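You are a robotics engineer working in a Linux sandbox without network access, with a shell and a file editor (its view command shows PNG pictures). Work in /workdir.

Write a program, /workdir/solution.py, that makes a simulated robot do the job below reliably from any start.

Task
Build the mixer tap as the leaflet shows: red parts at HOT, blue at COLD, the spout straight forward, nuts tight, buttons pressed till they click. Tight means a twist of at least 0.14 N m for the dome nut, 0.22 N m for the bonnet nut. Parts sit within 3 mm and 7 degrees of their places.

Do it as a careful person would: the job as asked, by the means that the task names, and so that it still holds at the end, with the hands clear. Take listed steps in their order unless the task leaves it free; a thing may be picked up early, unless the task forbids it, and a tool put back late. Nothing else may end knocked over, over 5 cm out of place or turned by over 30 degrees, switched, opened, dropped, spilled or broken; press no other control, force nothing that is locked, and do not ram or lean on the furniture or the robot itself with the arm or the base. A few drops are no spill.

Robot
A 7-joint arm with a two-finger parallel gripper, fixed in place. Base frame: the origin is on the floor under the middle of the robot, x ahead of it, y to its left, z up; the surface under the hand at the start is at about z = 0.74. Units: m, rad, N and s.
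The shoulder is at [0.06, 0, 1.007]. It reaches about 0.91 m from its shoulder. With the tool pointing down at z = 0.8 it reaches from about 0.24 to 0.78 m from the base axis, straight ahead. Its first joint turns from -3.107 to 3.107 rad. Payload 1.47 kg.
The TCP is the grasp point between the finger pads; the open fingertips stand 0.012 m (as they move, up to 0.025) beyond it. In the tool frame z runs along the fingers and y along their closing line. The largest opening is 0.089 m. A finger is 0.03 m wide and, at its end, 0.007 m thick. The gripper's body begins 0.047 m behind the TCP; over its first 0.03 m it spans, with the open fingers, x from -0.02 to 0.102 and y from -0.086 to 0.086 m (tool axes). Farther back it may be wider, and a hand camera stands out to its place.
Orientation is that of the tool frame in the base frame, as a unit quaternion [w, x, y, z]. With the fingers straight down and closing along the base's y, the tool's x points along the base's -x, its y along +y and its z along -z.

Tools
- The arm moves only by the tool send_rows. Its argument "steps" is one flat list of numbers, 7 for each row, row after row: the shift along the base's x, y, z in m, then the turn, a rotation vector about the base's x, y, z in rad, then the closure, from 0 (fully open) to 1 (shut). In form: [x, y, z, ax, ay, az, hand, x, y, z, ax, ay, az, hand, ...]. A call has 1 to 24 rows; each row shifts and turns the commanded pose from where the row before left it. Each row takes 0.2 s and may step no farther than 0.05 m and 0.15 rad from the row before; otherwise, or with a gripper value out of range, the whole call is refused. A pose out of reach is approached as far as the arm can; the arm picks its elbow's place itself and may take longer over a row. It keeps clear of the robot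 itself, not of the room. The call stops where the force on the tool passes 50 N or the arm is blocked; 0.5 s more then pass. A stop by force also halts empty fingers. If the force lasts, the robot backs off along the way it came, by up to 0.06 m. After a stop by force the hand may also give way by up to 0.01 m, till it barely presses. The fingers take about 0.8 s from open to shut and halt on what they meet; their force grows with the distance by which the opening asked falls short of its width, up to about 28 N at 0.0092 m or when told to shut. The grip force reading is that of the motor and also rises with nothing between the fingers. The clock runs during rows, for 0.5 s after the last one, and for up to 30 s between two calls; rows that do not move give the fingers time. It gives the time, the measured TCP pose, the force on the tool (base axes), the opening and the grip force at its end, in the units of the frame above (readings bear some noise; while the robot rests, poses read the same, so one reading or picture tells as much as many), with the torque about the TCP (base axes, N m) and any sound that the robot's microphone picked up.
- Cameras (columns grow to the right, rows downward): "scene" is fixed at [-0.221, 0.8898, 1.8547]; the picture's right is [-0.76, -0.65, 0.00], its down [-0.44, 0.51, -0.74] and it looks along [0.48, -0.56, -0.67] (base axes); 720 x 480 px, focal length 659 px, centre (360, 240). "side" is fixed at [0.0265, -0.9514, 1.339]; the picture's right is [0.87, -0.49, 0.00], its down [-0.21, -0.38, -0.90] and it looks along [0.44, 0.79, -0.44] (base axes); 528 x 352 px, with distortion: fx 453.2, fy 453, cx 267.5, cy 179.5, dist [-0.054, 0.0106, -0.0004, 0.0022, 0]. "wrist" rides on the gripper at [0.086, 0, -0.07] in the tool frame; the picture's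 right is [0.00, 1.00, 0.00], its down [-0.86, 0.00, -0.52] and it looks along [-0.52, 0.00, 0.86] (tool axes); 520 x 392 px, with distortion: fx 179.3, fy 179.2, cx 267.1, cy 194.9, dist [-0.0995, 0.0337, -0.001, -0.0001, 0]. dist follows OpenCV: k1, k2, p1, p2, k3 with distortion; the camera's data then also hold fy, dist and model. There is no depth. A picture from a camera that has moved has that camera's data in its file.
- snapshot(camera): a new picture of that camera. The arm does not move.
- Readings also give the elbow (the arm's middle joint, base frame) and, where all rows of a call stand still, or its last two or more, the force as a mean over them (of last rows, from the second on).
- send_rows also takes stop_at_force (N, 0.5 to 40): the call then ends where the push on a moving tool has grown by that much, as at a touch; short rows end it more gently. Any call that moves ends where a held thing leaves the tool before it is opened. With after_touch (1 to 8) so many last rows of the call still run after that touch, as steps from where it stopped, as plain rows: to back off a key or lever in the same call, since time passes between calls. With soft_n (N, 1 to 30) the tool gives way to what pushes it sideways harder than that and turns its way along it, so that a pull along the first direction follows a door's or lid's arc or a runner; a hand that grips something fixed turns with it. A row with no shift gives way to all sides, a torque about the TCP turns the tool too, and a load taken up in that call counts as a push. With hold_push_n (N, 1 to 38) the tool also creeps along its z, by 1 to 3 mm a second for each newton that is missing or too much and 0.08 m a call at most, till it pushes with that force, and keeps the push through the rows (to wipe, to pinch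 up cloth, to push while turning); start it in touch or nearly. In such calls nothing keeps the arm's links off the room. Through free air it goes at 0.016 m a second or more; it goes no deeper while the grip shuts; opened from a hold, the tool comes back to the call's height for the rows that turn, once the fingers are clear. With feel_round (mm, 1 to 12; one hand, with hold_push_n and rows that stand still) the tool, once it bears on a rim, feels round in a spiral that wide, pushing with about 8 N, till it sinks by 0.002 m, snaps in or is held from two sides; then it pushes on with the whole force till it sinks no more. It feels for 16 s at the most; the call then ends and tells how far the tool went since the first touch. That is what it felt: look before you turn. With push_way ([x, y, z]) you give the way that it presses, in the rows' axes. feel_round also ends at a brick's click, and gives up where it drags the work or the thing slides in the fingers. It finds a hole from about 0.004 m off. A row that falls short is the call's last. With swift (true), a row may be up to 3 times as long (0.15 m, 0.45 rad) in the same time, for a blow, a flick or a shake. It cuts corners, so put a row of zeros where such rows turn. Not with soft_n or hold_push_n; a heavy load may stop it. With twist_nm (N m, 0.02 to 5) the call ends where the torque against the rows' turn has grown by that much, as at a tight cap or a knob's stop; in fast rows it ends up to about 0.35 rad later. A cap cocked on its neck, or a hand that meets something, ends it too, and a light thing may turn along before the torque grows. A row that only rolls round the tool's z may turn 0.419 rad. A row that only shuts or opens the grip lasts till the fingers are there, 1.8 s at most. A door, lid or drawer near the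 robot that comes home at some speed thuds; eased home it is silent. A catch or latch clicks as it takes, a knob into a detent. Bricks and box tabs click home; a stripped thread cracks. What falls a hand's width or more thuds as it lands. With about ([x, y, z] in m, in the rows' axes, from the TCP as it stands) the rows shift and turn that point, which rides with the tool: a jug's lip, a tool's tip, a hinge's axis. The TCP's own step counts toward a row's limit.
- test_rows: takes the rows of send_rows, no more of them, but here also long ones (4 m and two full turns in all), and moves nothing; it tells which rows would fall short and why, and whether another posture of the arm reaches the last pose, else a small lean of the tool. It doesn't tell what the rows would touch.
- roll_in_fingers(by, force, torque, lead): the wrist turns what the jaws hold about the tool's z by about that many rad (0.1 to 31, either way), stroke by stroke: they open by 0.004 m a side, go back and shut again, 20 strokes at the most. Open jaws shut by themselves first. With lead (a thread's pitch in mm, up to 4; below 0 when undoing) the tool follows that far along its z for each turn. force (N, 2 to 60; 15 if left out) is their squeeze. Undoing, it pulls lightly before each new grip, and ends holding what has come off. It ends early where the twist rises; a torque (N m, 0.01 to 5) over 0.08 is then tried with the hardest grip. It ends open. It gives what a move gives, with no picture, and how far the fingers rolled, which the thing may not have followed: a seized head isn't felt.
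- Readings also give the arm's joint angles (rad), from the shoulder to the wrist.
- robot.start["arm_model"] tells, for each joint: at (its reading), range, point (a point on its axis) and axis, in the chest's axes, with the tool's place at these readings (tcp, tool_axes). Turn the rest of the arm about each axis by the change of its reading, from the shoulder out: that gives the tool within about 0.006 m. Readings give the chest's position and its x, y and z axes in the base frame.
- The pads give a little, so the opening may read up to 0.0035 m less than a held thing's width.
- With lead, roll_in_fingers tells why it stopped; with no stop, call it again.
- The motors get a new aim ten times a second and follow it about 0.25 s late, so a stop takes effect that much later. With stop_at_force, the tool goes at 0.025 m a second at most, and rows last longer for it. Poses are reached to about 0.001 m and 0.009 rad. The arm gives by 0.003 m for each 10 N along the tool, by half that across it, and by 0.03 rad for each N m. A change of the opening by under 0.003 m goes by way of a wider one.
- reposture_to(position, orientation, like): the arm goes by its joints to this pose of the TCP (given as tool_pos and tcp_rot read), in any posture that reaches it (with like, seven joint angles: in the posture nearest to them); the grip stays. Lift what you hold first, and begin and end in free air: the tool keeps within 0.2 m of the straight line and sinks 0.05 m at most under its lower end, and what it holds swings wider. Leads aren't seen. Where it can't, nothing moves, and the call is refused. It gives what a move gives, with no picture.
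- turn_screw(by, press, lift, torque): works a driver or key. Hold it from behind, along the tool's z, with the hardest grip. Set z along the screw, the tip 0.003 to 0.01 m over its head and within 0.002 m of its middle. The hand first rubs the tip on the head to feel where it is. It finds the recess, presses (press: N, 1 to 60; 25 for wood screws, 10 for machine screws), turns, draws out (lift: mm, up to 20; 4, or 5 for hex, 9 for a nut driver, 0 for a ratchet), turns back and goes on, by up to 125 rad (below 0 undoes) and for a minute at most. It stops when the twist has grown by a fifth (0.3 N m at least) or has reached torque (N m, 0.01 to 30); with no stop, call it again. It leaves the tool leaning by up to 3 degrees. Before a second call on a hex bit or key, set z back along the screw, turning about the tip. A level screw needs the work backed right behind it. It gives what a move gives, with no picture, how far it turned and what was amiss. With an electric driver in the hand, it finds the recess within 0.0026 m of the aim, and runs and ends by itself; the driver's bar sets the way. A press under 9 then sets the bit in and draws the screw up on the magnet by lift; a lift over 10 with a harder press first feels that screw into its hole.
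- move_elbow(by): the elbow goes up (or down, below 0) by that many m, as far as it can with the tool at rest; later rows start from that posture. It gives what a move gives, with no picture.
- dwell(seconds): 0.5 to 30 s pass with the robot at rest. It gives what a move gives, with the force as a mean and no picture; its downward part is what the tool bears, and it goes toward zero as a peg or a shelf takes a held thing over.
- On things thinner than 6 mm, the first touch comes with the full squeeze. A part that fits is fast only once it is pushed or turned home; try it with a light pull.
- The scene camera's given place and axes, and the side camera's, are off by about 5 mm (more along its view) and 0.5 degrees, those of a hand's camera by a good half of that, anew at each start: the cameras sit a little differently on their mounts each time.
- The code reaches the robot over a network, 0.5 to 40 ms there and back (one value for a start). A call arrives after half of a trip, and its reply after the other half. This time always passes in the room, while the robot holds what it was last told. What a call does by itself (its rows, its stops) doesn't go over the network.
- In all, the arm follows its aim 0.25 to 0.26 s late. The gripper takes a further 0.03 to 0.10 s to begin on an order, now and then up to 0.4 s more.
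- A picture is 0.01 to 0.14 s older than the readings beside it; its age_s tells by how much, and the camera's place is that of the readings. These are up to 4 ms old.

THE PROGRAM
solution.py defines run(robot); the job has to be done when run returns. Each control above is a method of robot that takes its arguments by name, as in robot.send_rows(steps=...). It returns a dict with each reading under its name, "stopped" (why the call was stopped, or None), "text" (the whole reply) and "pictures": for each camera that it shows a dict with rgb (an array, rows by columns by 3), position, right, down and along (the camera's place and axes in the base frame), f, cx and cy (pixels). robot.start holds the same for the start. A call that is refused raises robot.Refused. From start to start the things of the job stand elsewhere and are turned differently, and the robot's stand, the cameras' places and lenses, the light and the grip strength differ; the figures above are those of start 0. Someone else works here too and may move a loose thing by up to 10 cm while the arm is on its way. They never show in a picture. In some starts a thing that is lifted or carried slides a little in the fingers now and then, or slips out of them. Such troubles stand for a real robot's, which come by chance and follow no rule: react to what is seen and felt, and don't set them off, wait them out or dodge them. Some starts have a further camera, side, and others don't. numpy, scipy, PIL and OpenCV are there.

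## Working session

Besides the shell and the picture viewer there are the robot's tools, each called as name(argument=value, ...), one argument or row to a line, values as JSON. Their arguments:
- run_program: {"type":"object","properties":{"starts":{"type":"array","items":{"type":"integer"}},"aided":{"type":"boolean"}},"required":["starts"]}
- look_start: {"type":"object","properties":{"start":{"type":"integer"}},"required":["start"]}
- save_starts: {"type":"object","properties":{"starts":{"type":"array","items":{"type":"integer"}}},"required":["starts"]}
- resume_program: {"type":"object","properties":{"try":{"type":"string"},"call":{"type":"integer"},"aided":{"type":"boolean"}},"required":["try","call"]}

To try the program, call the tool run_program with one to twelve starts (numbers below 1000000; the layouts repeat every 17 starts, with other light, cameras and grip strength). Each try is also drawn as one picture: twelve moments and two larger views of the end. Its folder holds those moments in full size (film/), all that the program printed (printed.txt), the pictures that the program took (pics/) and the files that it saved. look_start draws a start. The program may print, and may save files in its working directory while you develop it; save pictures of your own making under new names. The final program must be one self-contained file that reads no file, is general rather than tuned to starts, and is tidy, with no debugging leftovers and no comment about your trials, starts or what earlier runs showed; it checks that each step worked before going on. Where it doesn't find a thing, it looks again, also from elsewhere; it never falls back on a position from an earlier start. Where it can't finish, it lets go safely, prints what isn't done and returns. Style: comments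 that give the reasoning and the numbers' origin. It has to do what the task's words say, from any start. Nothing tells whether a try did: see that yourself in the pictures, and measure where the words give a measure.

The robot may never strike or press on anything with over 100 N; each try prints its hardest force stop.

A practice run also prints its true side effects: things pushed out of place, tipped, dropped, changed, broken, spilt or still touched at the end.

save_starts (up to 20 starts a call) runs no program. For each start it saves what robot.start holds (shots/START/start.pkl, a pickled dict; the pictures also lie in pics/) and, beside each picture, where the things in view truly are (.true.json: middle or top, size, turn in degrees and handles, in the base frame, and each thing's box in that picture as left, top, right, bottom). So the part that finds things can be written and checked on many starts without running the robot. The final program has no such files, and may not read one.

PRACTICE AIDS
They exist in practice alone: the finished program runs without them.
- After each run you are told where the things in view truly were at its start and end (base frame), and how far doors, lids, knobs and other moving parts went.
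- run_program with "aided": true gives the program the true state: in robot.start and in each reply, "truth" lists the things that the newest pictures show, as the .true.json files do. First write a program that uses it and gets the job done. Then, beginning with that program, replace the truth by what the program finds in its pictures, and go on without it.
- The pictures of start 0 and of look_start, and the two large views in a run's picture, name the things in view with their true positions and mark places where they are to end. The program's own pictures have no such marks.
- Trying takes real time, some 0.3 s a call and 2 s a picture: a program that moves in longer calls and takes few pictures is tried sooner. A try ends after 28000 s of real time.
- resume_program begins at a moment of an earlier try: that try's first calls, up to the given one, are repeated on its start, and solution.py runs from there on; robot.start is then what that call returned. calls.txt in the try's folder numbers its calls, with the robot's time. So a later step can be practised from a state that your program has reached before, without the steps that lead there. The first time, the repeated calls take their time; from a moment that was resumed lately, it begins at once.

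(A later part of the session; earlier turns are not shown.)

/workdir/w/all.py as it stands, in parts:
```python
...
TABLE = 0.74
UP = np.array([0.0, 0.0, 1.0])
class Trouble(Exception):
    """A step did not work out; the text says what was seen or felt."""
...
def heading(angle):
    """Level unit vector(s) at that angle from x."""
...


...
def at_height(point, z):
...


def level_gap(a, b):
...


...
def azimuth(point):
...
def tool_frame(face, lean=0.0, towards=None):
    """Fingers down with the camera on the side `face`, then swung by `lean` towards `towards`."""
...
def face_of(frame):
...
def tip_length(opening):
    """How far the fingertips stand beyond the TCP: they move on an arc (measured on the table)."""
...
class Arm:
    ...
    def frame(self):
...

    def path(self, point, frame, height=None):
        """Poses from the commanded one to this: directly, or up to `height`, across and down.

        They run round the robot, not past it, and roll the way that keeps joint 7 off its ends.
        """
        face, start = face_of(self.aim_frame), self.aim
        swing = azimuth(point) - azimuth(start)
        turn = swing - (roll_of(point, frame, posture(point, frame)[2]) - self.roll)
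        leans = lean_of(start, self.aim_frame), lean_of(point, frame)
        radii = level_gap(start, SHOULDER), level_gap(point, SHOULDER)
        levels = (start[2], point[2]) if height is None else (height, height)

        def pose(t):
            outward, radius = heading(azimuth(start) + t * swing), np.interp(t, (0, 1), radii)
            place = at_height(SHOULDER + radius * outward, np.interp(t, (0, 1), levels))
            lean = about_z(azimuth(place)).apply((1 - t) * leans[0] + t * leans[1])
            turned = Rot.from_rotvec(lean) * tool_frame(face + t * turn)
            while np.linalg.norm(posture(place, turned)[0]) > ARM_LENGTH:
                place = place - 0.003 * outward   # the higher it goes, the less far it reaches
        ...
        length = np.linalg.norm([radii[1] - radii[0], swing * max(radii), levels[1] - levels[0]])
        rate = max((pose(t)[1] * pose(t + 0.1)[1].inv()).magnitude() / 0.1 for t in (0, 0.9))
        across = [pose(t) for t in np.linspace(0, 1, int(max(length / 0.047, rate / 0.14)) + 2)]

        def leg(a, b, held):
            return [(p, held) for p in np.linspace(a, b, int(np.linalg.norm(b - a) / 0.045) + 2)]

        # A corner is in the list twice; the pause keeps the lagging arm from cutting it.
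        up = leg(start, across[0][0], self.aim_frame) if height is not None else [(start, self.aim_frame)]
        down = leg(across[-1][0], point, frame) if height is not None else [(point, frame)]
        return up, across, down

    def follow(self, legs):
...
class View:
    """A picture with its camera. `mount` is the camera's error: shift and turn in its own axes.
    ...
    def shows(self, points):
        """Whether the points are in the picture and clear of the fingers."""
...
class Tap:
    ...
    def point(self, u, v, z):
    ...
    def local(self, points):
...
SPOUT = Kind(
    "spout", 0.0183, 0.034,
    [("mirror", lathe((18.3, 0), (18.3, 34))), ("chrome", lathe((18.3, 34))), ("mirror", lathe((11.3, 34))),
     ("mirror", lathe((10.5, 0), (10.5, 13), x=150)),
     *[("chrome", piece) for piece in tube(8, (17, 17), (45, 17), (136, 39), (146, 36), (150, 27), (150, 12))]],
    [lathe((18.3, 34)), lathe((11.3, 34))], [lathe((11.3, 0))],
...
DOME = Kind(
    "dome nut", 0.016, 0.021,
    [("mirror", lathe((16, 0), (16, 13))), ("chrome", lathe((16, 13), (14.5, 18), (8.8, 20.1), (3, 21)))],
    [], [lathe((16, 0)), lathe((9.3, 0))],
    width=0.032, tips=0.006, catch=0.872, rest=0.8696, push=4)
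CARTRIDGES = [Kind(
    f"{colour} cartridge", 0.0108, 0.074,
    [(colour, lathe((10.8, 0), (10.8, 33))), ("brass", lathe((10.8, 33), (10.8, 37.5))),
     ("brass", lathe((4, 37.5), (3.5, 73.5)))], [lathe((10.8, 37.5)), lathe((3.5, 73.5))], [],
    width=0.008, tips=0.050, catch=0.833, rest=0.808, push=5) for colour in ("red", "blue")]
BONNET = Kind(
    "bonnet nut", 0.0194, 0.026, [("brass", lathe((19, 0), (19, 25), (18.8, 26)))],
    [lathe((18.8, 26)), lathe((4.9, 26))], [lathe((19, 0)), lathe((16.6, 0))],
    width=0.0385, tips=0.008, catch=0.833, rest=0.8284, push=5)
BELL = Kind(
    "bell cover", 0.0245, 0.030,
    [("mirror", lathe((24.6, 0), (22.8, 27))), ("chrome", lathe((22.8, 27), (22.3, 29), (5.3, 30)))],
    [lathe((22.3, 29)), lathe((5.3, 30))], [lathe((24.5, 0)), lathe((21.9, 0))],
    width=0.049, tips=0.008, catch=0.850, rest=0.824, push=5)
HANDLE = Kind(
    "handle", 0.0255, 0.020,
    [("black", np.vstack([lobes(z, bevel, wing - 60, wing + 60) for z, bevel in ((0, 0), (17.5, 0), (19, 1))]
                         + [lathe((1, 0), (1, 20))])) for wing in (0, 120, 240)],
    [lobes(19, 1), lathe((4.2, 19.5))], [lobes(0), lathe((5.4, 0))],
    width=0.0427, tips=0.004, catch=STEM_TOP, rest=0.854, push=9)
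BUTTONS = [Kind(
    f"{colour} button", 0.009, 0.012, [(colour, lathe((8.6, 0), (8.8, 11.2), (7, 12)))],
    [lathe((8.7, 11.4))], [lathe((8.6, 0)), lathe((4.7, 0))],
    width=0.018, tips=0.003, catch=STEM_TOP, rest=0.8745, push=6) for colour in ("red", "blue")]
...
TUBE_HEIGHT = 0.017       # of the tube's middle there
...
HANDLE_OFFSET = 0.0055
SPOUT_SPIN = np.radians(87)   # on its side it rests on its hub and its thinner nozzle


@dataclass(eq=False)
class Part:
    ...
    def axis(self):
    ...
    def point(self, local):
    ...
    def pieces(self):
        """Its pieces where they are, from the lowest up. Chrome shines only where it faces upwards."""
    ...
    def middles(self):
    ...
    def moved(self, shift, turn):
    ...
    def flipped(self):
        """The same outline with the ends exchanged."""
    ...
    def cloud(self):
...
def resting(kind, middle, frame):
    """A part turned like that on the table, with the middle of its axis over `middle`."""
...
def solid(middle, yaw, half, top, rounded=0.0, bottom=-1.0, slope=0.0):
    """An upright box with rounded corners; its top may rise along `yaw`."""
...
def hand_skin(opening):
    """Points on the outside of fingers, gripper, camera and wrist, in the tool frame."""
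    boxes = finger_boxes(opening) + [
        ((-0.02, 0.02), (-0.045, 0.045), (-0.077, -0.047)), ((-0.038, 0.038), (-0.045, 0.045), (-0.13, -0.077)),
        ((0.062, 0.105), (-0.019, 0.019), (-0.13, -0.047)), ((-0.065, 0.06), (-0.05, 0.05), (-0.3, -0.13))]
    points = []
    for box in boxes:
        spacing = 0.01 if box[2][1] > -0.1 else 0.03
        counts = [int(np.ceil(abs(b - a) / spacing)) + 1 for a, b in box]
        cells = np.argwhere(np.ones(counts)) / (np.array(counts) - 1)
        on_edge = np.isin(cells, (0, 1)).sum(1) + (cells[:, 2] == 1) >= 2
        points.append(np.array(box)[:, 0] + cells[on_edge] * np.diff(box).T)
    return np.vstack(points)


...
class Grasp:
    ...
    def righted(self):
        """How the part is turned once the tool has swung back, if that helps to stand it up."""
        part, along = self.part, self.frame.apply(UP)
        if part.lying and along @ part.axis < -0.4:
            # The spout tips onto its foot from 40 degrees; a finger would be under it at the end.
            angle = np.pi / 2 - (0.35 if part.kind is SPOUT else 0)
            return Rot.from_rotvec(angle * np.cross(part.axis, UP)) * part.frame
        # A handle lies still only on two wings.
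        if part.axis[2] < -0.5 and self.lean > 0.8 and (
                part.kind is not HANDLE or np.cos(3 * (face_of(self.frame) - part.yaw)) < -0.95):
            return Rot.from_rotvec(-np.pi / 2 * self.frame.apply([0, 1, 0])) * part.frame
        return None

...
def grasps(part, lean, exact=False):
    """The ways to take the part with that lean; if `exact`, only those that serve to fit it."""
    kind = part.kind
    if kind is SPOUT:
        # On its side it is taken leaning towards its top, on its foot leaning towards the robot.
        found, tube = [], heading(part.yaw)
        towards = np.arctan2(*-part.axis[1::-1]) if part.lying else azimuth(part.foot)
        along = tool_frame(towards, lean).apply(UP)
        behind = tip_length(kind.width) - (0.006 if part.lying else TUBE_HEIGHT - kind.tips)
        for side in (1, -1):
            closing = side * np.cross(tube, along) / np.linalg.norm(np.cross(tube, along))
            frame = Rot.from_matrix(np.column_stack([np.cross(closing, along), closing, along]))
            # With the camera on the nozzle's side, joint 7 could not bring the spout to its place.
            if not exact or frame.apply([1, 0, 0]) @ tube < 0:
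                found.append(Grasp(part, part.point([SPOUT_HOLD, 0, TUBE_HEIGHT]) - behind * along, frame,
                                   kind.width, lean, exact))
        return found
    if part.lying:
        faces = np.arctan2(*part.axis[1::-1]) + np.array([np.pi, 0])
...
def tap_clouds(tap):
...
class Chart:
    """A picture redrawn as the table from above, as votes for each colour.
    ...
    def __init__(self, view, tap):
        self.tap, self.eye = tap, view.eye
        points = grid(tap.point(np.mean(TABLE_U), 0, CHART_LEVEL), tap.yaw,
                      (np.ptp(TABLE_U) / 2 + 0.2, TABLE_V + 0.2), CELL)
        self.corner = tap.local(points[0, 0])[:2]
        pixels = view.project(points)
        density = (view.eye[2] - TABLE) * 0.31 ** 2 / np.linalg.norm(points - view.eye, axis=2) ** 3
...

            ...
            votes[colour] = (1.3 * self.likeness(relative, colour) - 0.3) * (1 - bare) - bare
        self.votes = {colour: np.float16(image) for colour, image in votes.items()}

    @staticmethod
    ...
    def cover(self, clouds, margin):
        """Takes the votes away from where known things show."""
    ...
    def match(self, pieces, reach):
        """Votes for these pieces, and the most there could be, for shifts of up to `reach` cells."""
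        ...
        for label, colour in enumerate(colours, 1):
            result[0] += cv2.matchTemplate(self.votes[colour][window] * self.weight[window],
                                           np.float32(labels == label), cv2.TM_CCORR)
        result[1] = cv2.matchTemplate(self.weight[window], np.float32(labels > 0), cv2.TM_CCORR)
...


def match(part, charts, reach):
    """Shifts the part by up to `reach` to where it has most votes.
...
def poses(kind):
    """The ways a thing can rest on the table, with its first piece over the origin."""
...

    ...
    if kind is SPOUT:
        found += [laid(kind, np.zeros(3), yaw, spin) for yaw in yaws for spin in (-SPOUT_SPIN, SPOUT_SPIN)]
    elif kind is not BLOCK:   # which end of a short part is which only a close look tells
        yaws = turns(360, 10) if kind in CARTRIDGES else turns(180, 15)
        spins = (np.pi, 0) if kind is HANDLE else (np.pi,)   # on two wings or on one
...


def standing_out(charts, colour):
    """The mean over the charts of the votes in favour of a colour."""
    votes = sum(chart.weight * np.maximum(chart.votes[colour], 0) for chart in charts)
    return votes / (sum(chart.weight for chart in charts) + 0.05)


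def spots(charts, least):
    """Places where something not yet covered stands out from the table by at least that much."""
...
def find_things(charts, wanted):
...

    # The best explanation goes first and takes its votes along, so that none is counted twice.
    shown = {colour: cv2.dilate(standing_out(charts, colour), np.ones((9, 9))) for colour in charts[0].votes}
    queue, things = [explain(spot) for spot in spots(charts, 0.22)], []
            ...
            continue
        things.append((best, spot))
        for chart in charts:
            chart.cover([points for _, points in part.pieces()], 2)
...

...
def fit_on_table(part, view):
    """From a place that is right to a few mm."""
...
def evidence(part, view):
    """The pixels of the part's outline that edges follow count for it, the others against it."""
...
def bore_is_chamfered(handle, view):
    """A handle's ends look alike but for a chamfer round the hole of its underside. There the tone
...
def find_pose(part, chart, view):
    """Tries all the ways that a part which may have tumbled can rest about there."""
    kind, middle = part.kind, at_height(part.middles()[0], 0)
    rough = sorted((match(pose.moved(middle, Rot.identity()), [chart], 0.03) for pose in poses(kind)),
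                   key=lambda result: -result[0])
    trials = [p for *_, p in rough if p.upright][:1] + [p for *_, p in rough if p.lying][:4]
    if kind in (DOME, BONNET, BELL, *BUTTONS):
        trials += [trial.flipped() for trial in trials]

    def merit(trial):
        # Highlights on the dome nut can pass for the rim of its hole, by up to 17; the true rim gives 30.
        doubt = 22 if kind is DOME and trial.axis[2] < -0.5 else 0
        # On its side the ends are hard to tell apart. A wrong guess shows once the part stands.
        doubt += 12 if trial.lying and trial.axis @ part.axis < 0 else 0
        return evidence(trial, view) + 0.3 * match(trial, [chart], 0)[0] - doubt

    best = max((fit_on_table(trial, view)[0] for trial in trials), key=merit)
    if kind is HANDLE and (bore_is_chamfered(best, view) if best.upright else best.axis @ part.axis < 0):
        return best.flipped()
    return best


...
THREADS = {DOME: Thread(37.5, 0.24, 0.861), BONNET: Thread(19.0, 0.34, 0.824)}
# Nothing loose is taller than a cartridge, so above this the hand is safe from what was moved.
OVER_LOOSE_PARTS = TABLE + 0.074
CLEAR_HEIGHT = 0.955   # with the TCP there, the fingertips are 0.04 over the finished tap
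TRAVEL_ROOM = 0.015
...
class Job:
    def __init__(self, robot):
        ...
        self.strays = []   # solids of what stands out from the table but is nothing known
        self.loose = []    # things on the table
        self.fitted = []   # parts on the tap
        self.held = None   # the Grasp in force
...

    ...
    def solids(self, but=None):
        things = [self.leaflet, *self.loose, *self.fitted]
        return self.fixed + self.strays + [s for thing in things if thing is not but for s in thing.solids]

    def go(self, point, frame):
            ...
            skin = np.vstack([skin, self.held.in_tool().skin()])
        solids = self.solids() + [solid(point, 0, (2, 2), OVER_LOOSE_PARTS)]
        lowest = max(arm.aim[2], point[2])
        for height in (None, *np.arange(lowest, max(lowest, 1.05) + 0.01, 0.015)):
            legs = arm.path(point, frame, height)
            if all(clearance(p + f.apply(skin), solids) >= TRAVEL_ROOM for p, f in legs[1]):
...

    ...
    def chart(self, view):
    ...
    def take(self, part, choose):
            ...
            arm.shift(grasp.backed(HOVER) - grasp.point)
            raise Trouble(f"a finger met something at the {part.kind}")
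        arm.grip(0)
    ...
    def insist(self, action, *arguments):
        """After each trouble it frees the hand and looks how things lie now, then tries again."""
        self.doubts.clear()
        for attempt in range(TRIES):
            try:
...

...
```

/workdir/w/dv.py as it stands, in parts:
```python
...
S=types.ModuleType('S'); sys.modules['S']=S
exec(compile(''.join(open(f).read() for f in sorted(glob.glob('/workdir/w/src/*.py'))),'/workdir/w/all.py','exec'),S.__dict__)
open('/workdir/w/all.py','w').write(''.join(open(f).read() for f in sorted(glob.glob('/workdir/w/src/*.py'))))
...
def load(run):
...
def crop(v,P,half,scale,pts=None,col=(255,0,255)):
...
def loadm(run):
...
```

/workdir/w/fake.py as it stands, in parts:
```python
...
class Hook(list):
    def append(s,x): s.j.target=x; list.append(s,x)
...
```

View /tmp/x.png

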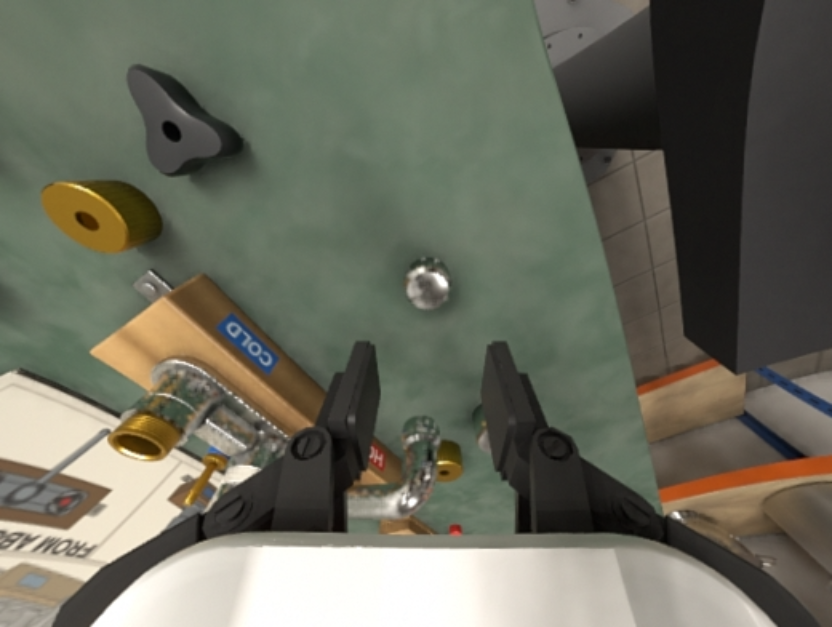

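```bash
cd /workdir/w; cat > /tmp/b.py <<'E'
import sys; sys.path.insert(0,'/workdir/w')
from dv import *
import pickle
V,tap=loadm('026_start42')
for v in V:
    if v.i in (83,109,137,163,191,217,244): print(v.i,[(t['centre'],t['yaw'],t['tilt']) for t in v.truth if 'spout' in t['name']], np.degrees(face_of(v.fr)).round())
out=[]
for s in range(0,36):
    st=pickle.load(open(f'/workdir/shots/{s}/start.pkl','rb'))
    q=st['tcp_rot']; fr=Rot.from_quat([*q[1:],q[0]]); pos=np.array(st['tool_pos'])
    for cam in ('side','scene'):
        if cam not in st['pictures']: continue
        v=View(st['pictures'][cam]); d=pos-v.eye; dist=np.linalg.norm(d); d/=dist
        a=abs(d@fr.apply([0,1,0]))
        if v.shows(pos+fr.apply([0,0,-.2])): out.append((a*v.focal[0]/dist*(a>.8),s,cam,v,pos,fr))
out.sort(key=lambda o:-o[0]); ims=[]
for a,s,cam,v,pos,fr in out[:3]:
    print(a,s,cam); h=.14*v.focal[0]/np.linalg.norm(pos-v.eye)
    ims.append(cv2.resize(crop(v,pos+fr.apply([0.0,0,-.09]),h,500/2/h,pos+fr.apply(hand_skin(.0885))),(500,500)))
cv2.imwrite('/tmp/x.png',np.hstack(ims))
E
python3 /tmp/b.py
```

```text
83 [([0.479, 0.031, 0.847], -90.0, 3)] -120.0
109 [([0.479, 0.031, 0.847], -90.0, 3)] -120.0
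137 [([0.479, 0.031, 0.847], -91.0, 3)] -120.0
163 [([0.479, 0.031, 0.847], -91.0, 3)] -120.0
191 [([0.479, 0.031, 0.847], -91.0, 3)] -120.0
217 [([0.479, 0.032, 0.847], -91.0, 3)] -120.0
244 [([0.479, 0.033, 0.847], -92.0, 3)] -120.0
638.3186343213993 16 scene
518.3205343229453 27 scene
489.03112060274566 30 scene
```

View /tmp/x.png

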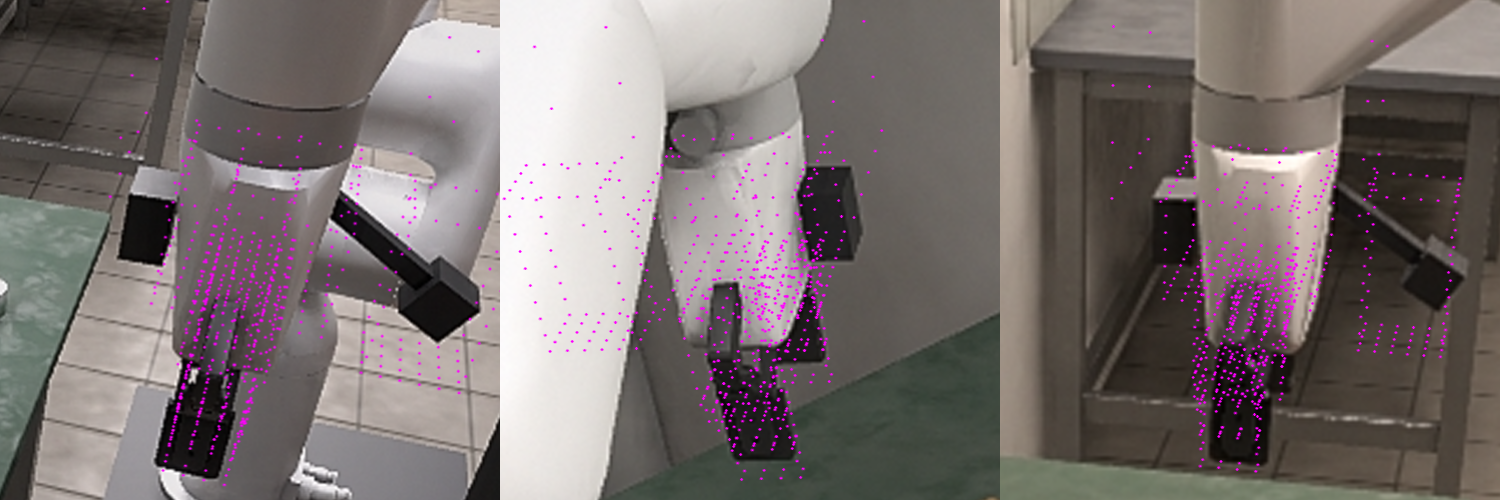

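```bash
cd /workdir/w; cat > /tmp/b.py <<'E'
import sys; sys.path.insert(0,'/workdir/w')
from dv import *
import pickle
def edges(box):
    P=[]
    for ax in range(3):
        o=[a for a in range(3) if a!=ax]
        for a,b in product(box[o[0]],box[o[1]]):
            for t in np.linspace(*box[ax],14):
                p=[0,0,0]; p[ax]=t; p[o[0]]=a; p[o[1]]=b; P.append(p)
    return np.array(P)
B=np.vstack([edges(b) for b in [((-.058,-.036),(-.022,.022),(-.125,-.086)),((-.015,.015),(-.05,.05),(-.008,.0123))]])
out=[]
for s in range(0,36):
    st=pickle.load(open(f'/workdir/shots/{s}/start.pkl','rb'))
    q=st['tcp_rot']; fr=Rot.from_quat([*q[1:],q[0]]); pos=np.array(st['tool_pos'])
    for cam in ('side','scene'):
        if cam not in st['pictures']: continue
        v=View(st['pictures'][cam]); d=pos-v.eye; dist=np.linalg.norm(d); d/=dist
        if v.shows(pos+fr.apply([0,0,-.2])): out.append((abs(d@fr.apply([0,1,0])),d@fr.apply([1,0,0]),v.focal[0]/dist,s,cam,v,pos,fr))
ims=[]
for key in (lambda o:-o[2]*(o[0]>.8),lambda o:-o[2]*(o[1]>.7)):
  out.sort(key=key); row=[]
  for a,b,c,s,cam,v,pos,fr in out[:4]:
    print(a,b,s,cam); h=.11*v.focal[0]/np.linalg.norm(pos-v.eye)
    row.append(cv2.resize(crop(v,pos+fr.apply([0.0,0,-.07]),h,400/2/h,pos+fr.apply(B)),(400,400)))
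  ims.append(np.hstack(row))
cv2.imwrite('/tmp/x.png',np.vstack(ims))
E
python3 /tmp/b.py
```

```text
0.829739008422614 0.014841783193112836 16 scene
0.8361290228410723 0.23305192799899013 27 scene
0.9073908357169207 -0.11867514803287414 30 scene
0.8818029822384834 -0.28455691220747104 31 scene
0.829739008422614 0.014841783193112836 16 scene
0.8361290228410723 0.23305192799899013 27 scene
0.9073908357169207 -0.11867514803287414 30 scene
0.8818029822384834 -0.28455691220747104 31 scene
```

View /tmp/x.png

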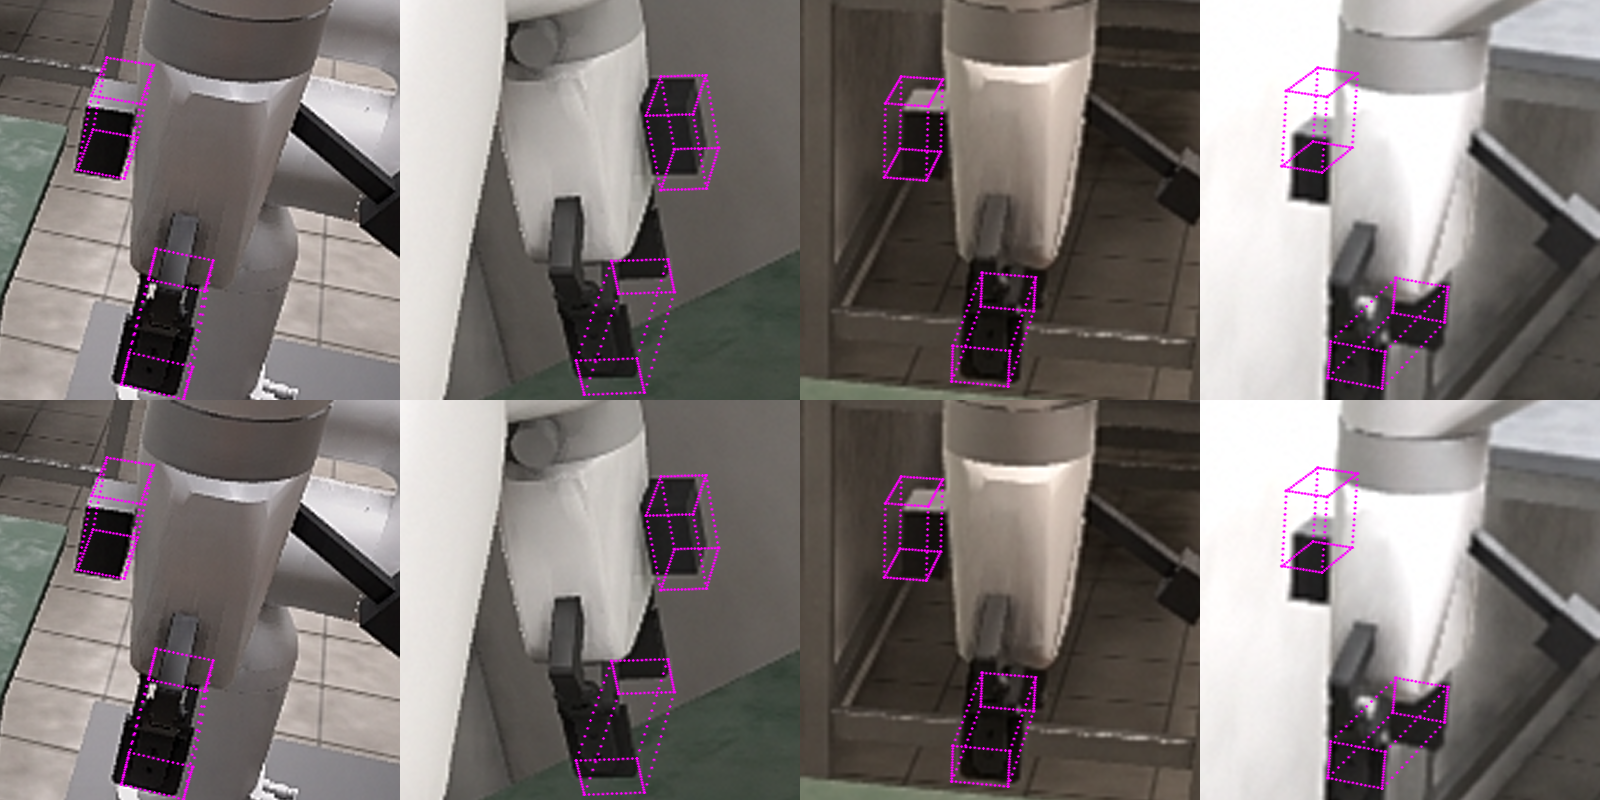

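```bash
cd /workdir/runs; sed -E 's/ +/ /g' 026_start51/dbg.txt | sed -n 3,48p | grep -v "elbow\|->" | cut -c1-170; for s in 41 44 48; do echo "## $s"; sed -E 's/ +/ /g' 026_start$s/dbg.txt | grep -B2 "TROUBLE" | cut -c1-160; done
```

```text
[28] leaflet 0.8871242 0.4662698412698413 [0.1714 0.0106 0.74 ] 1.0084075818729326
[28] survey 14 strays [array([-0.062, -0.32 ])] [('blue cartridge', array([-0.012, 0.164, 0.751]), array([-0.3, 0.9, 0. ]), 'TRUE [ 0.3 -1. 0.2] tilt 90')]
[28] == move bonnet nut [-0.176 0.044 0.74 ] [0. 0. 1.]
[30] close bonnet nut share 0.82 [-2. -0. 0.]
[30] fit 0.94 [0.4 0.2 0. ] [0. 0. 1.] TRUE [-0.2 -0.7 0. ] tilt 0
[35] grip bonnet nut 0.0379 27.6 [-0.3 0.4 -0.6]
[37] put bonnet nut above -0.2 [-0.165 0.07 0.74 ] [0. 0. 1.]
[39] == fit bearing ring 0
[41] close bearing ring share 0.88 [-0. 2. 0.]
[41] fit 0.93 [1. 1.2 0. ] [0. 0. 1.] TRUE [-0.5 -0. -0. ] tilt 0
[46] grip bearing ring 0.0364 27.7 [0.8 0.7 1.1]
[48] in hand bearing ring [-1.2 -0. 0. ] 0.86 TRUE [-0.7 -0.2 -0.4] tilt 0
[51] lower bearing ring (0, 0) 4 above rest -0.2 err [ 0.3 -0.2] [-1.4, -0.2, 1.0] 
[53] released 
[53] == fit spout 0
[56] close spout share 0.20 [-6. -2. 0.]
[56] fit 0.43 [-7.3 -2.3 0. ] [0. 0. 1.] TRUE [-3.1 -2.5 0.5] tilt 0
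[61] grip spout 0.0155 27.7 [-0.2 -0.1 -0.4]
[63] in hand spout [-0.2 0. 0.4] 0.26 TRUE [-2.2 -0.2 0.5] tilt 1
[66] lower spout (0, 0) 5 above rest 45.7 err [1.1 0.3] [0.2, 0.2, -1.4] 
[69] lower spout (0, 0) 5 above rest 43.6 err [0.8 0.6] [0.3, -0.3, -0.9] 
[72] lower spout (1.2, 0) 5 above rest 43.4 err [-0.6 -0.1] [-0.4, -0.2, 0.8] 
[75] lower spout (-1.2, 0) 5 above rest 42.8 err [-0.1 -0.2] [-0.1, -0.2, -1.5] 
[78] lower spout (0, 1) 5 above rest 42.6 err [-0.1 0.1] [-0.6, 0.7, -1.8] 
[81] lower spout (0, -1) 5 above rest 41.7 err [-0.3 0.5] [-0.2, 0.1, -1.3] 
[84] lower spout (2.4, 0) 5 above rest 41.4 err [-0.5 0.1] [0.0, -0.6, -1.7] 
[87] lower spout (-2.4, 0) 5 above rest 41.4 err [0. 0.7] [0.6, -0.5, -2.5] 
[90] lower spout (1.5, 1.2) 5 above rest 39.0 err [ 0.1 -0.4] [0.4, 0.4, -1.8] 
[93] lower spout (-1.5, -1.2) 5 above rest 38.6 err [ 0.4 -0.3] [-0.6, 0.8, -1.0] 
[96] lower spout (1.5, -1.2) 5 above rest 37.9 err [0.1 0.4] [-0.1, -0.7, -2.4] 
[99] lower spout (-1.5, 1.2) 5 above rest 36.2 err [1.3 0.6] [-0.1, 0.0, -1.6] 
[102] lower spout (3.6, 0) 5 above rest 36.0 err [-0.2 -0.7] [0.1, -1.2, -1.0] 
[105] lower spout (-3.6, 0) 5 above rest 34.2 err [0.5 1.3] [0.9, -0.5, -2.0] 
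[106] TROUBLE the spout would not go on 
[110] put spout above 24.5 [-0.165 -0.385 0.74 ] [0. 0. 1.]
[131] leaflet 0.9087571 0.5677083333333334 [0.1708 0.0107 0.74 ] 1.0124147693586083
[131] survey 13 strays [] [('blue cartridge', array([-0.012, 0.164, 0.751]), array([-0.3, 0.9, 0. ]), 'TRUE [ 0.3 -1. 0.2] tilt 90')]
[131] == fit spout 0
[133] close spout share 0.56 [-0.7 0.4 0. ]
[133] fit 0.77 [-0.7 0.4 0. ] [0. 0. 1.] TRUE [ 0.3 -0.1 0.5] tilt 0
[138] grip spout 0.0161 28.1 [-0.9 0.3 0.8]
[140] in hand spout [-1.5 0. 0.7] 0.64 TRUE [-0.5 -0.4 -0. ] tilt 0
[143] lower spout (0, 0) 5 above rest -0.0 err [ 0.6 -0.1] [-0.3, 0.8, -0.2] 
[145] released 
[145] == fit dome nut 0
## 41
[145] grip red cartridge 0.0084 19.8 [-0.1 0.6 -0.2]
[147] in hand red cartridge [-3.5 0. 22.4] 0.80 TRUE [ 0.6 -0.1 19.9] tilt 2
[147] TROUBLE the red cartridge has slid in the fingers 
--
[295] grip bell cover 0.0481 19.8 [-0.9 -0.1 -0.3]
[297] in hand bell cover [-0. -0. 10.8] 0.75 TRUE [ 0.4 -0.2 11.9] tilt 2
[297] TROUBLE the bell cover has slid in the fingers 
## 44
[48] grip spout 0.0156 27.7 [-0.7 -0.6 0.5]
[49] NOTE ['go', 'follow', 'send'] ['heard: thud', 'stopped in row 13: the held thing left the tool; the commanded pose is now the measured on']
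[49] TROUBLE a part slipped out of the fingers heard: thud
--
[165] grip red cartridge 0.0084 27.7 [-0.1 -0.3 -0.3]
[167] in hand red cartridge [ 0.3 -0. 17.6] 0.86 TRUE [ 0.6 0. 15.2] tilt 1
[167] TROUBLE the red cartridge has slid in the fingers 
--
[289] grip bonnet nut 0.0392 27.2 [0. 0.2 0.1]
[290] NOTE ['go', 'follow', 'send'] ['stopped in row 7: the held thing left the tool; the commanded pose is now the measured one']
[290] TROUBLE a part slipped out of the fingers 
## 48
[158] grip blue cartridge 0.0081 27.9 [-1.3 0.6 -0.6]
[160] in hand blue cartridge [-2.1 -0. 6. ] 0.63 TRUE [ 0.7 -0.3 -0.4] tilt 0
[160] TROUBLE the blue cartridge has slid in the fingers 
```

```bash
cd /workdir/w; cat > /tmp/b.py <<'E'
import sys; sys.path.insert(0,'/workdir/w')
from dv import *
V,tap=loadm('026_start51')
c=np.array([.4,-.312,.76])
ims=[crop(v,c,60,2.5) for v in V[:13] if v.shows(c)]+[crop(v,c,120,1.25) for v in V if v.i==55]
cv2.imwrite('/tmp/x.png',np.vstack([np.hstack((ims+[ims[0]*0]*4)[i:i+4]) for i in range(0,len(ims),4)]))
charts=[]
for v in V[:13]:
    ch=Chart(v,tap); ch.cover(tap_clouds(tap),2); charts.append(ch)
R=[]
for p in poses(SPOUT):
    q=p.moved(at_height(c,0)-at_height(p.point([.0712,0,0]),0),Rot.identity())
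    R.append((*match(q,charts,.02)[:2],round(np.degrees(p.yaw)),p.upright,))
for r in sorted(R)[::-1][:8]: print(r)
print([tap.local(s)[:2].round(3) for s in spots(charts,.22) if level_gap(s,c)<.13], tap.local(c))
E
python3 /tmp/b.py
```

```text
(np.float32(2198.1323), np.float32(0.41568422), -150, np.True_)
(np.float32(1942.6401), np.float32(0.36981416), -145, np.True_)
(np.float32(1515.036), np.float32(0.28828725), -155, np.True_)
(np.float32(1126.9142), np.float32(0.21843216), -140, np.True_)
(np.float32(1036.1481), np.float32(0.21144794), 35, np.True_)
(np.float32(950.8258), np.float32(0.19146317), 30, np.True_)
(np.float32(843.1963), np.float32(0.16048981), -150, np.False_)
(np.float32(842.7614), np.float32(0.1757253), 40, np.True_)
[array([-0.16 , -0.376]), array([-0.062, -0.32 ])] [-0.1012 -0.3415  0.76  ]
```

View /tmp/x.png

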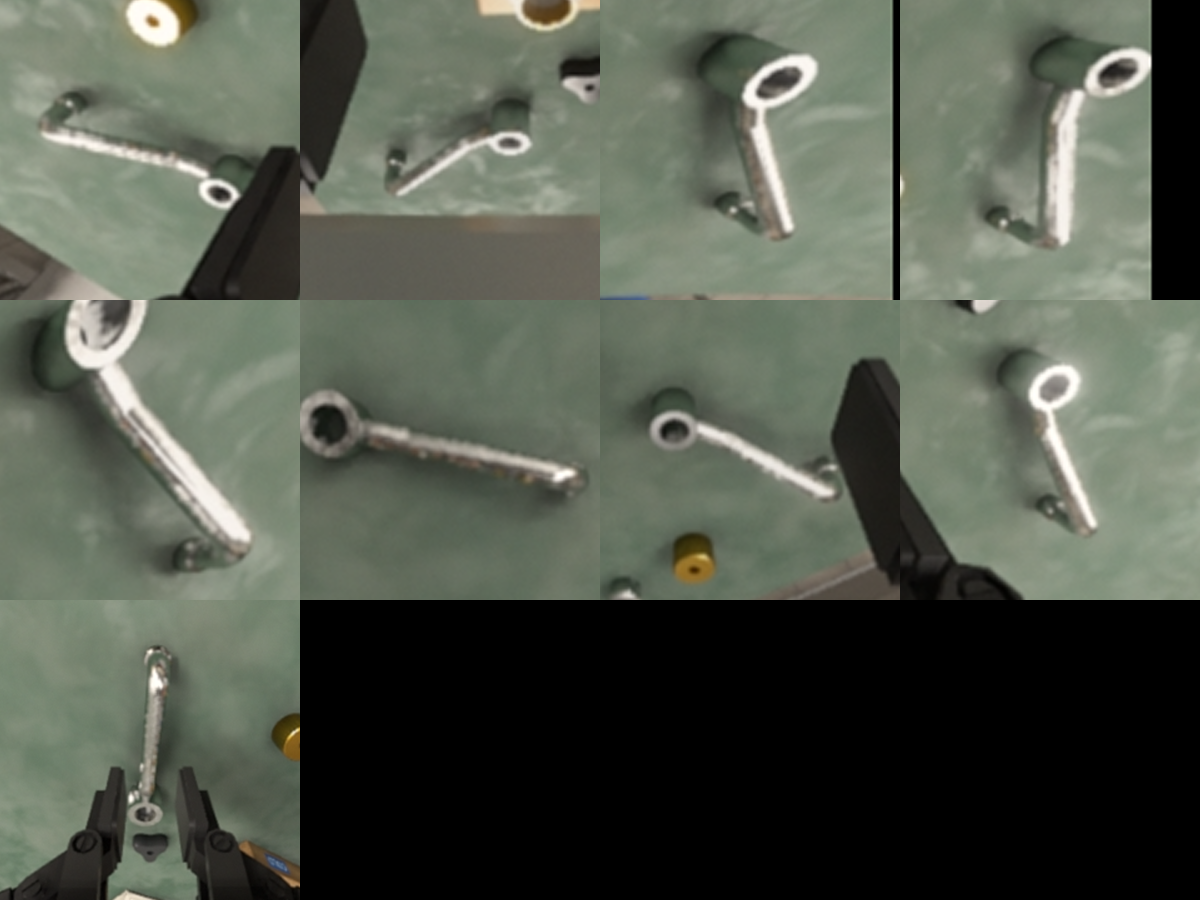

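```bash
cd /workdir/w; cat > /tmp/ed.py <<'E'
def edit(name, *pairs):
    p='/workdir/w/src/'+name+'.py'; s=open(p).read()
    for a,b in zip(pairs[::2],pairs[1::2]):
        assert s.count(a)==1,(name,s.count(a),a)
        s=s.replace(a,b)
    open(p,'w').write(s)
E
cp /tmp/ed.py ed.py; python3 - <<'E'
from ed import edit
edit('a_base',
'''    def path(self, point, frame, height=None):
        """Poses from the commanded one to this: directly, or up to `height`, across and down.
''','''    def path(self, point, frame, height=0.0):
        """Poses from the commanded one to this: up to `height` if it is lower, across, and down.
''',
"levels = (start[2], point[2]) if height is None else (height, height)","levels = max(start[2], height), max(point[2], height)",
'''        up = leg(start, across[0][0], self.aim_frame) if height is not None else [(start, self.aim_frame)]
        down = leg(across[-1][0], point, frame) if height is not None else [(point, frame)]
        return up, across, down
''','''        return leg(start, across[0][0], self.aim_frame), across, leg(across[-1][0], point, frame)
''')
edit('c_parts',
'''        ((0.062, 0.105), (-0.019, 0.019), (-0.13, -0.047)), ((-0.065, 0.06), (-0.05, 0.05), (-0.3, -0.13))]''',
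'''        ((0.062, 0.105), (-0.019, 0.019), (-0.13, -0.047)), ((0.038, 0.062), (-0.008, 0.008), (-0.13, -0.09)),
        ((-0.06, -0.038), (-0.021, 0.021), (-0.13, -0.082)), ((-0.065, 0.06), (-0.05, 0.05), (-0.3, -0.13))]''',
'''"""Points on the outside of fingers, gripper, camera and wrist, in the tool frame."""''',
'''"""Points on the outside of the hand, in the tool frame: fingers, gripper, camera, its strut, the box
    on the gripper's back, wrist."""''',
'''SPOUT_SPIN = np.radians(87)   # on its side it rests on its hub and its thinner nozzle
''','''SPOUT_SPIN = np.radians(87)   # on its side it rests on its hub and its thinner nozzle
SPOUT_PITCH = np.radians(4.5)   # upside down it rests on its hub and the crest of its tube
''',
'''        if part.lying and along @ part.axis < -0.4:
            # The spout tips onto its foot from 40 degrees; a finger would be under it at the end.
            angle = np.pi / 2 - (0.35 if part.kind is SPOUT else 0)
            return Rot.from_rotvec(angle * np.cross(part.axis, UP)) * part.frame
''','''        if part.kind is SPOUT and not part.upright and self.lean > 0.4:
            # It tips the last 20 degrees by itself; a finger would be under it at the end.
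            return Rot.from_rotvec(np.radians(70) / np.sin(self.lean) * np.cross(UP, along)) * part.frame
        if part.lying and along @ part.axis < -0.4:
            return Rot.from_rotvec(np.pi / 2 * np.cross(part.axis, UP)) * part.frame
''',
'''        # On its side it is taken leaning towards its top, on its foot leaning towards the robot.
        found, tube = [], heading(part.yaw)
        towards = np.arctan2(*-part.axis[1::-1]) if part.lying else azimuth(part.foot)
        along = tool_frame(towards, lean).apply(UP)
        behind = tip_length(kind.width) - (0.006 if part.lying else TUBE_HEIGHT - kind.tips)
        for side in (1, -1):
''','''        # On its foot the tool leans only to reach it; else round the tube, and on its side towards its top.
        found, tube = [], heading(part.yaw)
        ways = ([azimuth(part.foot)] if part.upright else [np.arctan2(*-part.axis[1::-1])] if part.lying
                else [part.yaw - np.pi / 2, part.yaw + np.pi / 2])
        behind = tip_length(kind.width) - (TUBE_HEIGHT - kind.tips if part.upright else 0.006)
        for towards, side in product(ways, (1, -1)):
            along = tool_frame(towards, lean).apply(UP)
''')
edit('d_see',
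'''        self.votes = {colour: np.float16(image) for colour, image in votes.items()}
''','''        self.percent = {colour: np.int8(100 * image) for colour, image in votes.items()}   # to save memory

    def votes(self, colour, window=np.s_[:]):
        return self.percent[colour][window] * self.weight[window] / 100
''',
'''cv2.matchTemplate(self.votes[colour][window] * self.weight[window],
                                           np.float32(labels == label), cv2.TM_CCORR)''',
'''cv2.matchTemplate(self.votes(colour, window), np.float32(labels == label), cv2.TM_CCORR)''',
"sum(chart.weight * np.maximum(chart.votes[colour], 0) for chart in charts)","sum(np.maximum(chart.votes(colour), 0) for chart in charts)",
"for colour in charts[0].votes}","for colour in charts[0].percent}",
'''for spin in (-SPOUT_SPIN, SPOUT_SPIN)]
''','''for spin in (-SPOUT_SPIN, SPOUT_SPIN)]
        found += [resting(kind, np.zeros(3), Rot.from_euler("ZYX", [yaw, -SPOUT_PITCH, np.pi])) for yaw in yaws]
''',
'''def standing_out(charts, colour):''','''def rival_poses(part, charts):
    """All the ways that the part could rest about there, as matched, with the likeliest first."""
    found = [match(pose.moved(at_height(part.middles().mean(0) - pose.middles().mean(0), 0), Rot.identity()),
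                   charts, 0.03) for pose in poses(part.kind)]
    return [pose for *_, pose in sorted(found, key=lambda result: -result[0])]


def standing_out(charts, colour):''',
'''        things.append((best, spot))
''','''        if part.kind is SPOUT:   # the spot need not have been on its hub
            part = rival_poses(part, charts)[0]
            best[SPOUT] = (votes, part)
        things.append((best, spot))
''',
'''    kind, middle = part.kind, at_height(part.middles()[0], 0)
    rough = sorted((match(pose.moved(middle, Rot.identity()), [chart], 0.03) for pose in poses(kind)),
                   key=lambda result: -result[0])
    trials = [p for *_, p in rough if p.upright][:1] + [p for *_, p in rough if p.lying][:4]
    if kind in (DOME, BONNET, BELL, *BUTTONS):
        trials += [trial.flipped() for trial in trials]

    def merit(trial):
        # Highlights on the dome nut can pass for the rim of its hole, by up to 17; the true rim gives 30.
        doubt = 22 if kind is DOME and trial.axis[2] < -0.5 else 0
        # On its side the ends are hard to tell apart. A wrong guess shows once the part stands.
        doubt += 12 if trial.lying and trial.axis @ part.axis < 0 else 0
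        return evidence(trial, view) + 0.3 * match(trial, [chart], 0)[0] - doubt

    best = max((fit_on_table(trial, view)[0] for trial in trials), key=merit)
    if kind is HANDLE and (bore_is_chamfered(best, view) if best.upright else best.axis @ part.axis < 0):
        return best.flipped()
    return best
''','''    kind, rivals = part.kind, rival_poses(part, [chart])
    trials = [p for p in rivals if not p.lying][:4 if kind is SPOUT else 1] + [p for p in rivals if p.lying][:4]
    if kind in (DOME, BONNET, BELL, *BUTTONS):
        trials += [trial.flipped() for trial in trials]

    def merit(trial):
        # Highlights on the dome nut can pass for the rim of its hole, by up to 17; the true rim gives 30.
        doubt = 22 if kind is DOME and trial.axis[2] < -0.5 else 0
        doubt += 12 * (trial.lying != part.lying)   # that much the views from afar count
        return evidence(trial, view) + 0.3 * match(trial, [chart], 0)[0] - doubt

    best = max((fit_on_table(trial, view)[0] for trial in trials), key=merit)
    if kind is HANDLE and best.upright and bore_is_chamfered(best, view):
        return best.flipped()
    # On its side a short part's ends are hard to tell apart. A wrong guess shows once it stands.
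    if kind not in (SPOUT, *CARTRIDGES) and best.lying and part.lying and best.axis @ part.axis < 0:
        return best.flipped()
    return best
''')
edit('e_job',
'''# Nothing loose is taller than a cartridge, so above this the hand is safe from what was moved.
OVER_LOOSE_PARTS = TABLE + 0.074
''','',
'''        solids = self.solids() + [solid(point, 0, (2, 2), OVER_LOOSE_PARTS)]
        lowest = max(arm.aim[2], point[2])
        for height in (None, *np.arange(lowest, max(lowest, 1.05) + 0.01, 0.015)):
''','''        # Any loose thing may have been moved, so the tallest of them could be anywhere.
        tallest = max([TABLE + SPOUT.height] + [thing.cloud[:, 2].max() for thing in self.loose])
        solids = self.solids() + [solid(point, 0, (2, 2), tallest if self.loose else TABLE + CARTRIDGES[0].height)]
        for height in np.arange(min(arm.aim[2], point[2], 1.05), 1.06, 0.015):
''',
'''        self.loose = []    # things on the table
''','''        self.shunned = []  # solids that keep the hand from coming again the way that it met something
        self.loose = []    # things on the table
''',
'''        return self.fixed + self.strays + [s for thing in things if thing is not but for s in thing.solids]''',
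'''        known = [s for thing in things if thing is not but for s in thing.solids]
        return self.fixed + self.strays + self.shunned + known''',
'''            raise Trouble(f"a finger met something at the {part.kind}")''',
'''            camera = grasp.point + grasp.frame.apply([0.1, 0, -0.05])
            self.shunned.append(solid(camera, 0, (0, 0), camera[2] + 0.01, 0.01, camera[2] - 0.01))
            raise Trouble(f"the hand met something at the {part.kind}")''',
'''        self.doubts.clear()
''','''        self.doubts, self.shunned = set(), []
''')
E
cat > /tmp/b.py <<'E'
import sys; sys.path.insert(0,'/workdir/w')
from dv import *
p=[p for p in poses(SPOUT) if p.axis[2]<-.5][0]
print(p.axis,[(c,P[:,2].min().round(4),P[:,2].max().round(4)) for c,P in p.pieces()])
for g in grasps(p.moved([.5,0,0],Rot.identity()),.5): 
    r=g.righted(); print(g.frame.apply(UP).round(2),g.lowest().round(4),r.apply(UP).round(2),(r*g.part.frame.inv()*g.frame).apply(UP).round(2))
p=[p for p in poses(SPOUT) if p.lying][0]
for g in grasps(p.moved([.5,0,0],Rot.identity()),.5): 
    r=g.righted(); print(p.axis.round(2),g.frame.apply(UP).round(2),g.lowest().round(4),r.apply(UP).round(2),(r*g.part.frame.inv()*g.frame).apply(UP).round(2))
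E
python3 /tmp/b.py; cat hset.py | head -40; cat h8.py
```

```text
[ 0.0785 -0.     -0.9969] [('chrome', np.float64(0.7405), np.float64(0.7433)), ('mirror', np.float64(0.741), np.float64(0.7428)), ('chrome', np.float64(0.74), np.float64(0.7569)), ('chrome', np.float64(0.74), np.float64(0.7704)), ('chrome', np.float64(0.7459), np.float64(0.762)), ('mirror', np.float64(0.7405), np.float64(0.7772)), ('chrome', np.float64(0.7522), np.float64(0.7704)), ('chrome', np.float64(0.7593), np.float64(0.7762)), ('mirror', np.float64(0.7738), np.float64(0.7884))]
[ 0.   -0.48 -0.88] 0.7465 [ 0.08  0.94 -0.34] [-0.    0.66 -0.75]
[ 0.   -0.48 -0.88] 0.7465 [ 0.08  0.94 -0.34] [-0.    0.66 -0.75]
[ 0.    0.48 -0.88] 0.7465 [ 0.08 -0.94 -0.34] [-0.   -0.66 -0.75]
[ 0.    0.48 -0.88] 0.7465 [ 0.08 -0.94 -0.34] [-0.   -0.66 -0.75]
[1. 0. 0.] [-0.48 -0.   -0.88] 0.7407 [ 0.34 -0.    0.94] [ 0.66  0.   -0.75]
[1. 0. 0.] [-0.48 -0.   -0.88] 0.7407 [ 0.34 -0.    0.94] [ 0.66  0.   -0.75]
from dv import *
import os
KN={k.name:k for k in [RING,SPOUT,DOME,*CARTRIDGES,BONNET,BELL,HANDLE,*BUTTONS,BLOCK,LEAFLET]}
WORD = {RING: 'bear', SPOUT: 'spout', DOME: 'dome', BONNET: 'bonn', BELL: 'bell', HANDLE: 'handle', BLOCK: 'block', **dict.fromkeys(CARTRIDGES, 'cartr'), **dict.fromkeys(BUTTONS, 'butt')}
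def build(runs):
    out=[]
    for run in runs:
        V,tap=loadm(run); f=f'/workdir/runs/{run}/hov.pkl'
        G={i:Part(KN[k],ft,Rot.from_quat(q)) for i,k,ft,q,l in pickle.load(open(f,'rb'))} if os.path.exists(f) else {}
        for n,v in enumerate(V):
            if not (v.tag[2][-2]=='look_closely' or v.i in G): continue
            tgt=v.pos+(HOVER+.018)*v.fr.apply(UP)
            T=[t for t in v.truth or [] if np.linalg.norm(np.array(t['centre'])-tgt)<.036 and any(w in t['name'] for w in('bear','dome','bonn','bell','handle','butt'))]
            if v.i in G: T=[t for t in T if WORD[G[v.i].kind] in t['name']]
            if not T: continue
            t=min(T,key=lambda t:np.linalg.norm(np.array(t['centre'])-tgt))
            kind=[k for k,w in WORD.items() if w in t['name']][0]
            if kind in BUTTONS:
                r,g,b=v.sample(v.rgb,v.project(np.array([[t['centre']]])+[[[.005,0,0]]]))[0,0]; kind=BUTTONS[int(b>r)]
            others=[u for u in v.truth if u is not t]
            lean=float(np.arccos(-v.fr.apply(UP)[2].clip(-1,1)))
            face=''
            if 45<t['tilt']<135 and run.startswith('024') and v.i in G and G[v.i].lying: face='F' if G[v.i].axis@(v.eye-G[v.i].foot)>0 else 'T'
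            out.append(dict(run=run,i=v.i,pic=v.picture,pos=v.pos,q=v.fr.as_quat(),op=v.last['opening'],eye=v.eye,axes=v.axes,kind=kind.name,t=t,others=others,lean=lean,face=face,tap=(tap.middle,tap.yaw)))
    return out
def get():
    D=pickle.load(open('/tmp/hset.pkl','rb'))
    for d in D:
        fr=Rot.from_quat(d['q']); v=View(d['pic'],fingers=[d['pos']+fr.apply(list(product(*b))) for b in finger_boxes(d['op'])]); v.eye,v.axes=v.eye+0,v.axes; 
        v.eye,v.axes=d['eye'],d['axes']; d['v']=v; d['kind']=KN[d['kind']]; d['tap']=Tap(*d['tap']); d['c']=np.array(d['t']['centre']); d['tilt']=d['t']['tilt']
    return D
def show(D,cols=11,text=lambda d:'%d l%.1f %s'%(d['tilt'],d['lean'],d['face']),half=28,sc=2.4):
    ims=[]
    for d in D:
        im=crop(d['v'],d['c'],half,sc,d.get('pts')); cv2.putText(im,text(d),(2,12),0,.42,(0,255,255),1); ims.append(im)
    cv2.imwrite('t.png',mont(ims,cols))
if __name__=='__main__':
    runs=sorted(d.split('/')[-2] for p in('018','021','022','024') for d in glob.glob(f'/workdir/runs/{p}_*/log.pkl'))
    D=build(runs); pickle.dump(D,open('/tmp/hset.pkl','wb'))
    import collections; print(sorted(collections.Counter((d['kind'].split()[-1][:4]+d['kind'][:2],round(d['t']['tilt']/90)) for d in D).items()))
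from h7 import *
def rep():
    E=[np.linalg.norm(d['a'][0].point([0,0,d['kind'].height/2])[:2]-d['c'][:2])*1e3 for d in D if 'm' in d and d['kind'] is DOME and d['tilt']<5 and d['lean']<.5]; print('dome err',np.round(sorted(E),1))
    for k in (DOME,BELL,BONNET,HANDLE,BUTTONS[0]):
        o=[];e=[];sh=[]
        for d in D:
            if 'm' in d and d['kind'] is k and 80<d['tilt']<100:
                p=d['a'][0]; e.append(np.linalg.norm(p.point([0,0,k.height/2])[:2]-d['c'][:2])*1e3); sh.append(d['a'][2])
                if d['lean']>.9 and d['run'][:3] in('024','022'):
                    sc={s:max([x[1] for x in d['P'] if x[0].lying and (x[0].axis@(d['v'].eye-d['c'])>0)==s] or [0]) for s in(True,False)}
                    o.append(('T' if d['face']=='T' else 'F')+'%.0f'%(sc[False]-sc[True]))
        if e: print(k,' '.join(sorted(o)),'| err',np.round(np.percentile(e,[50,90,100]),1),'share',np.round(sorted(sh)[:3],2))
table(.3); rep()
```

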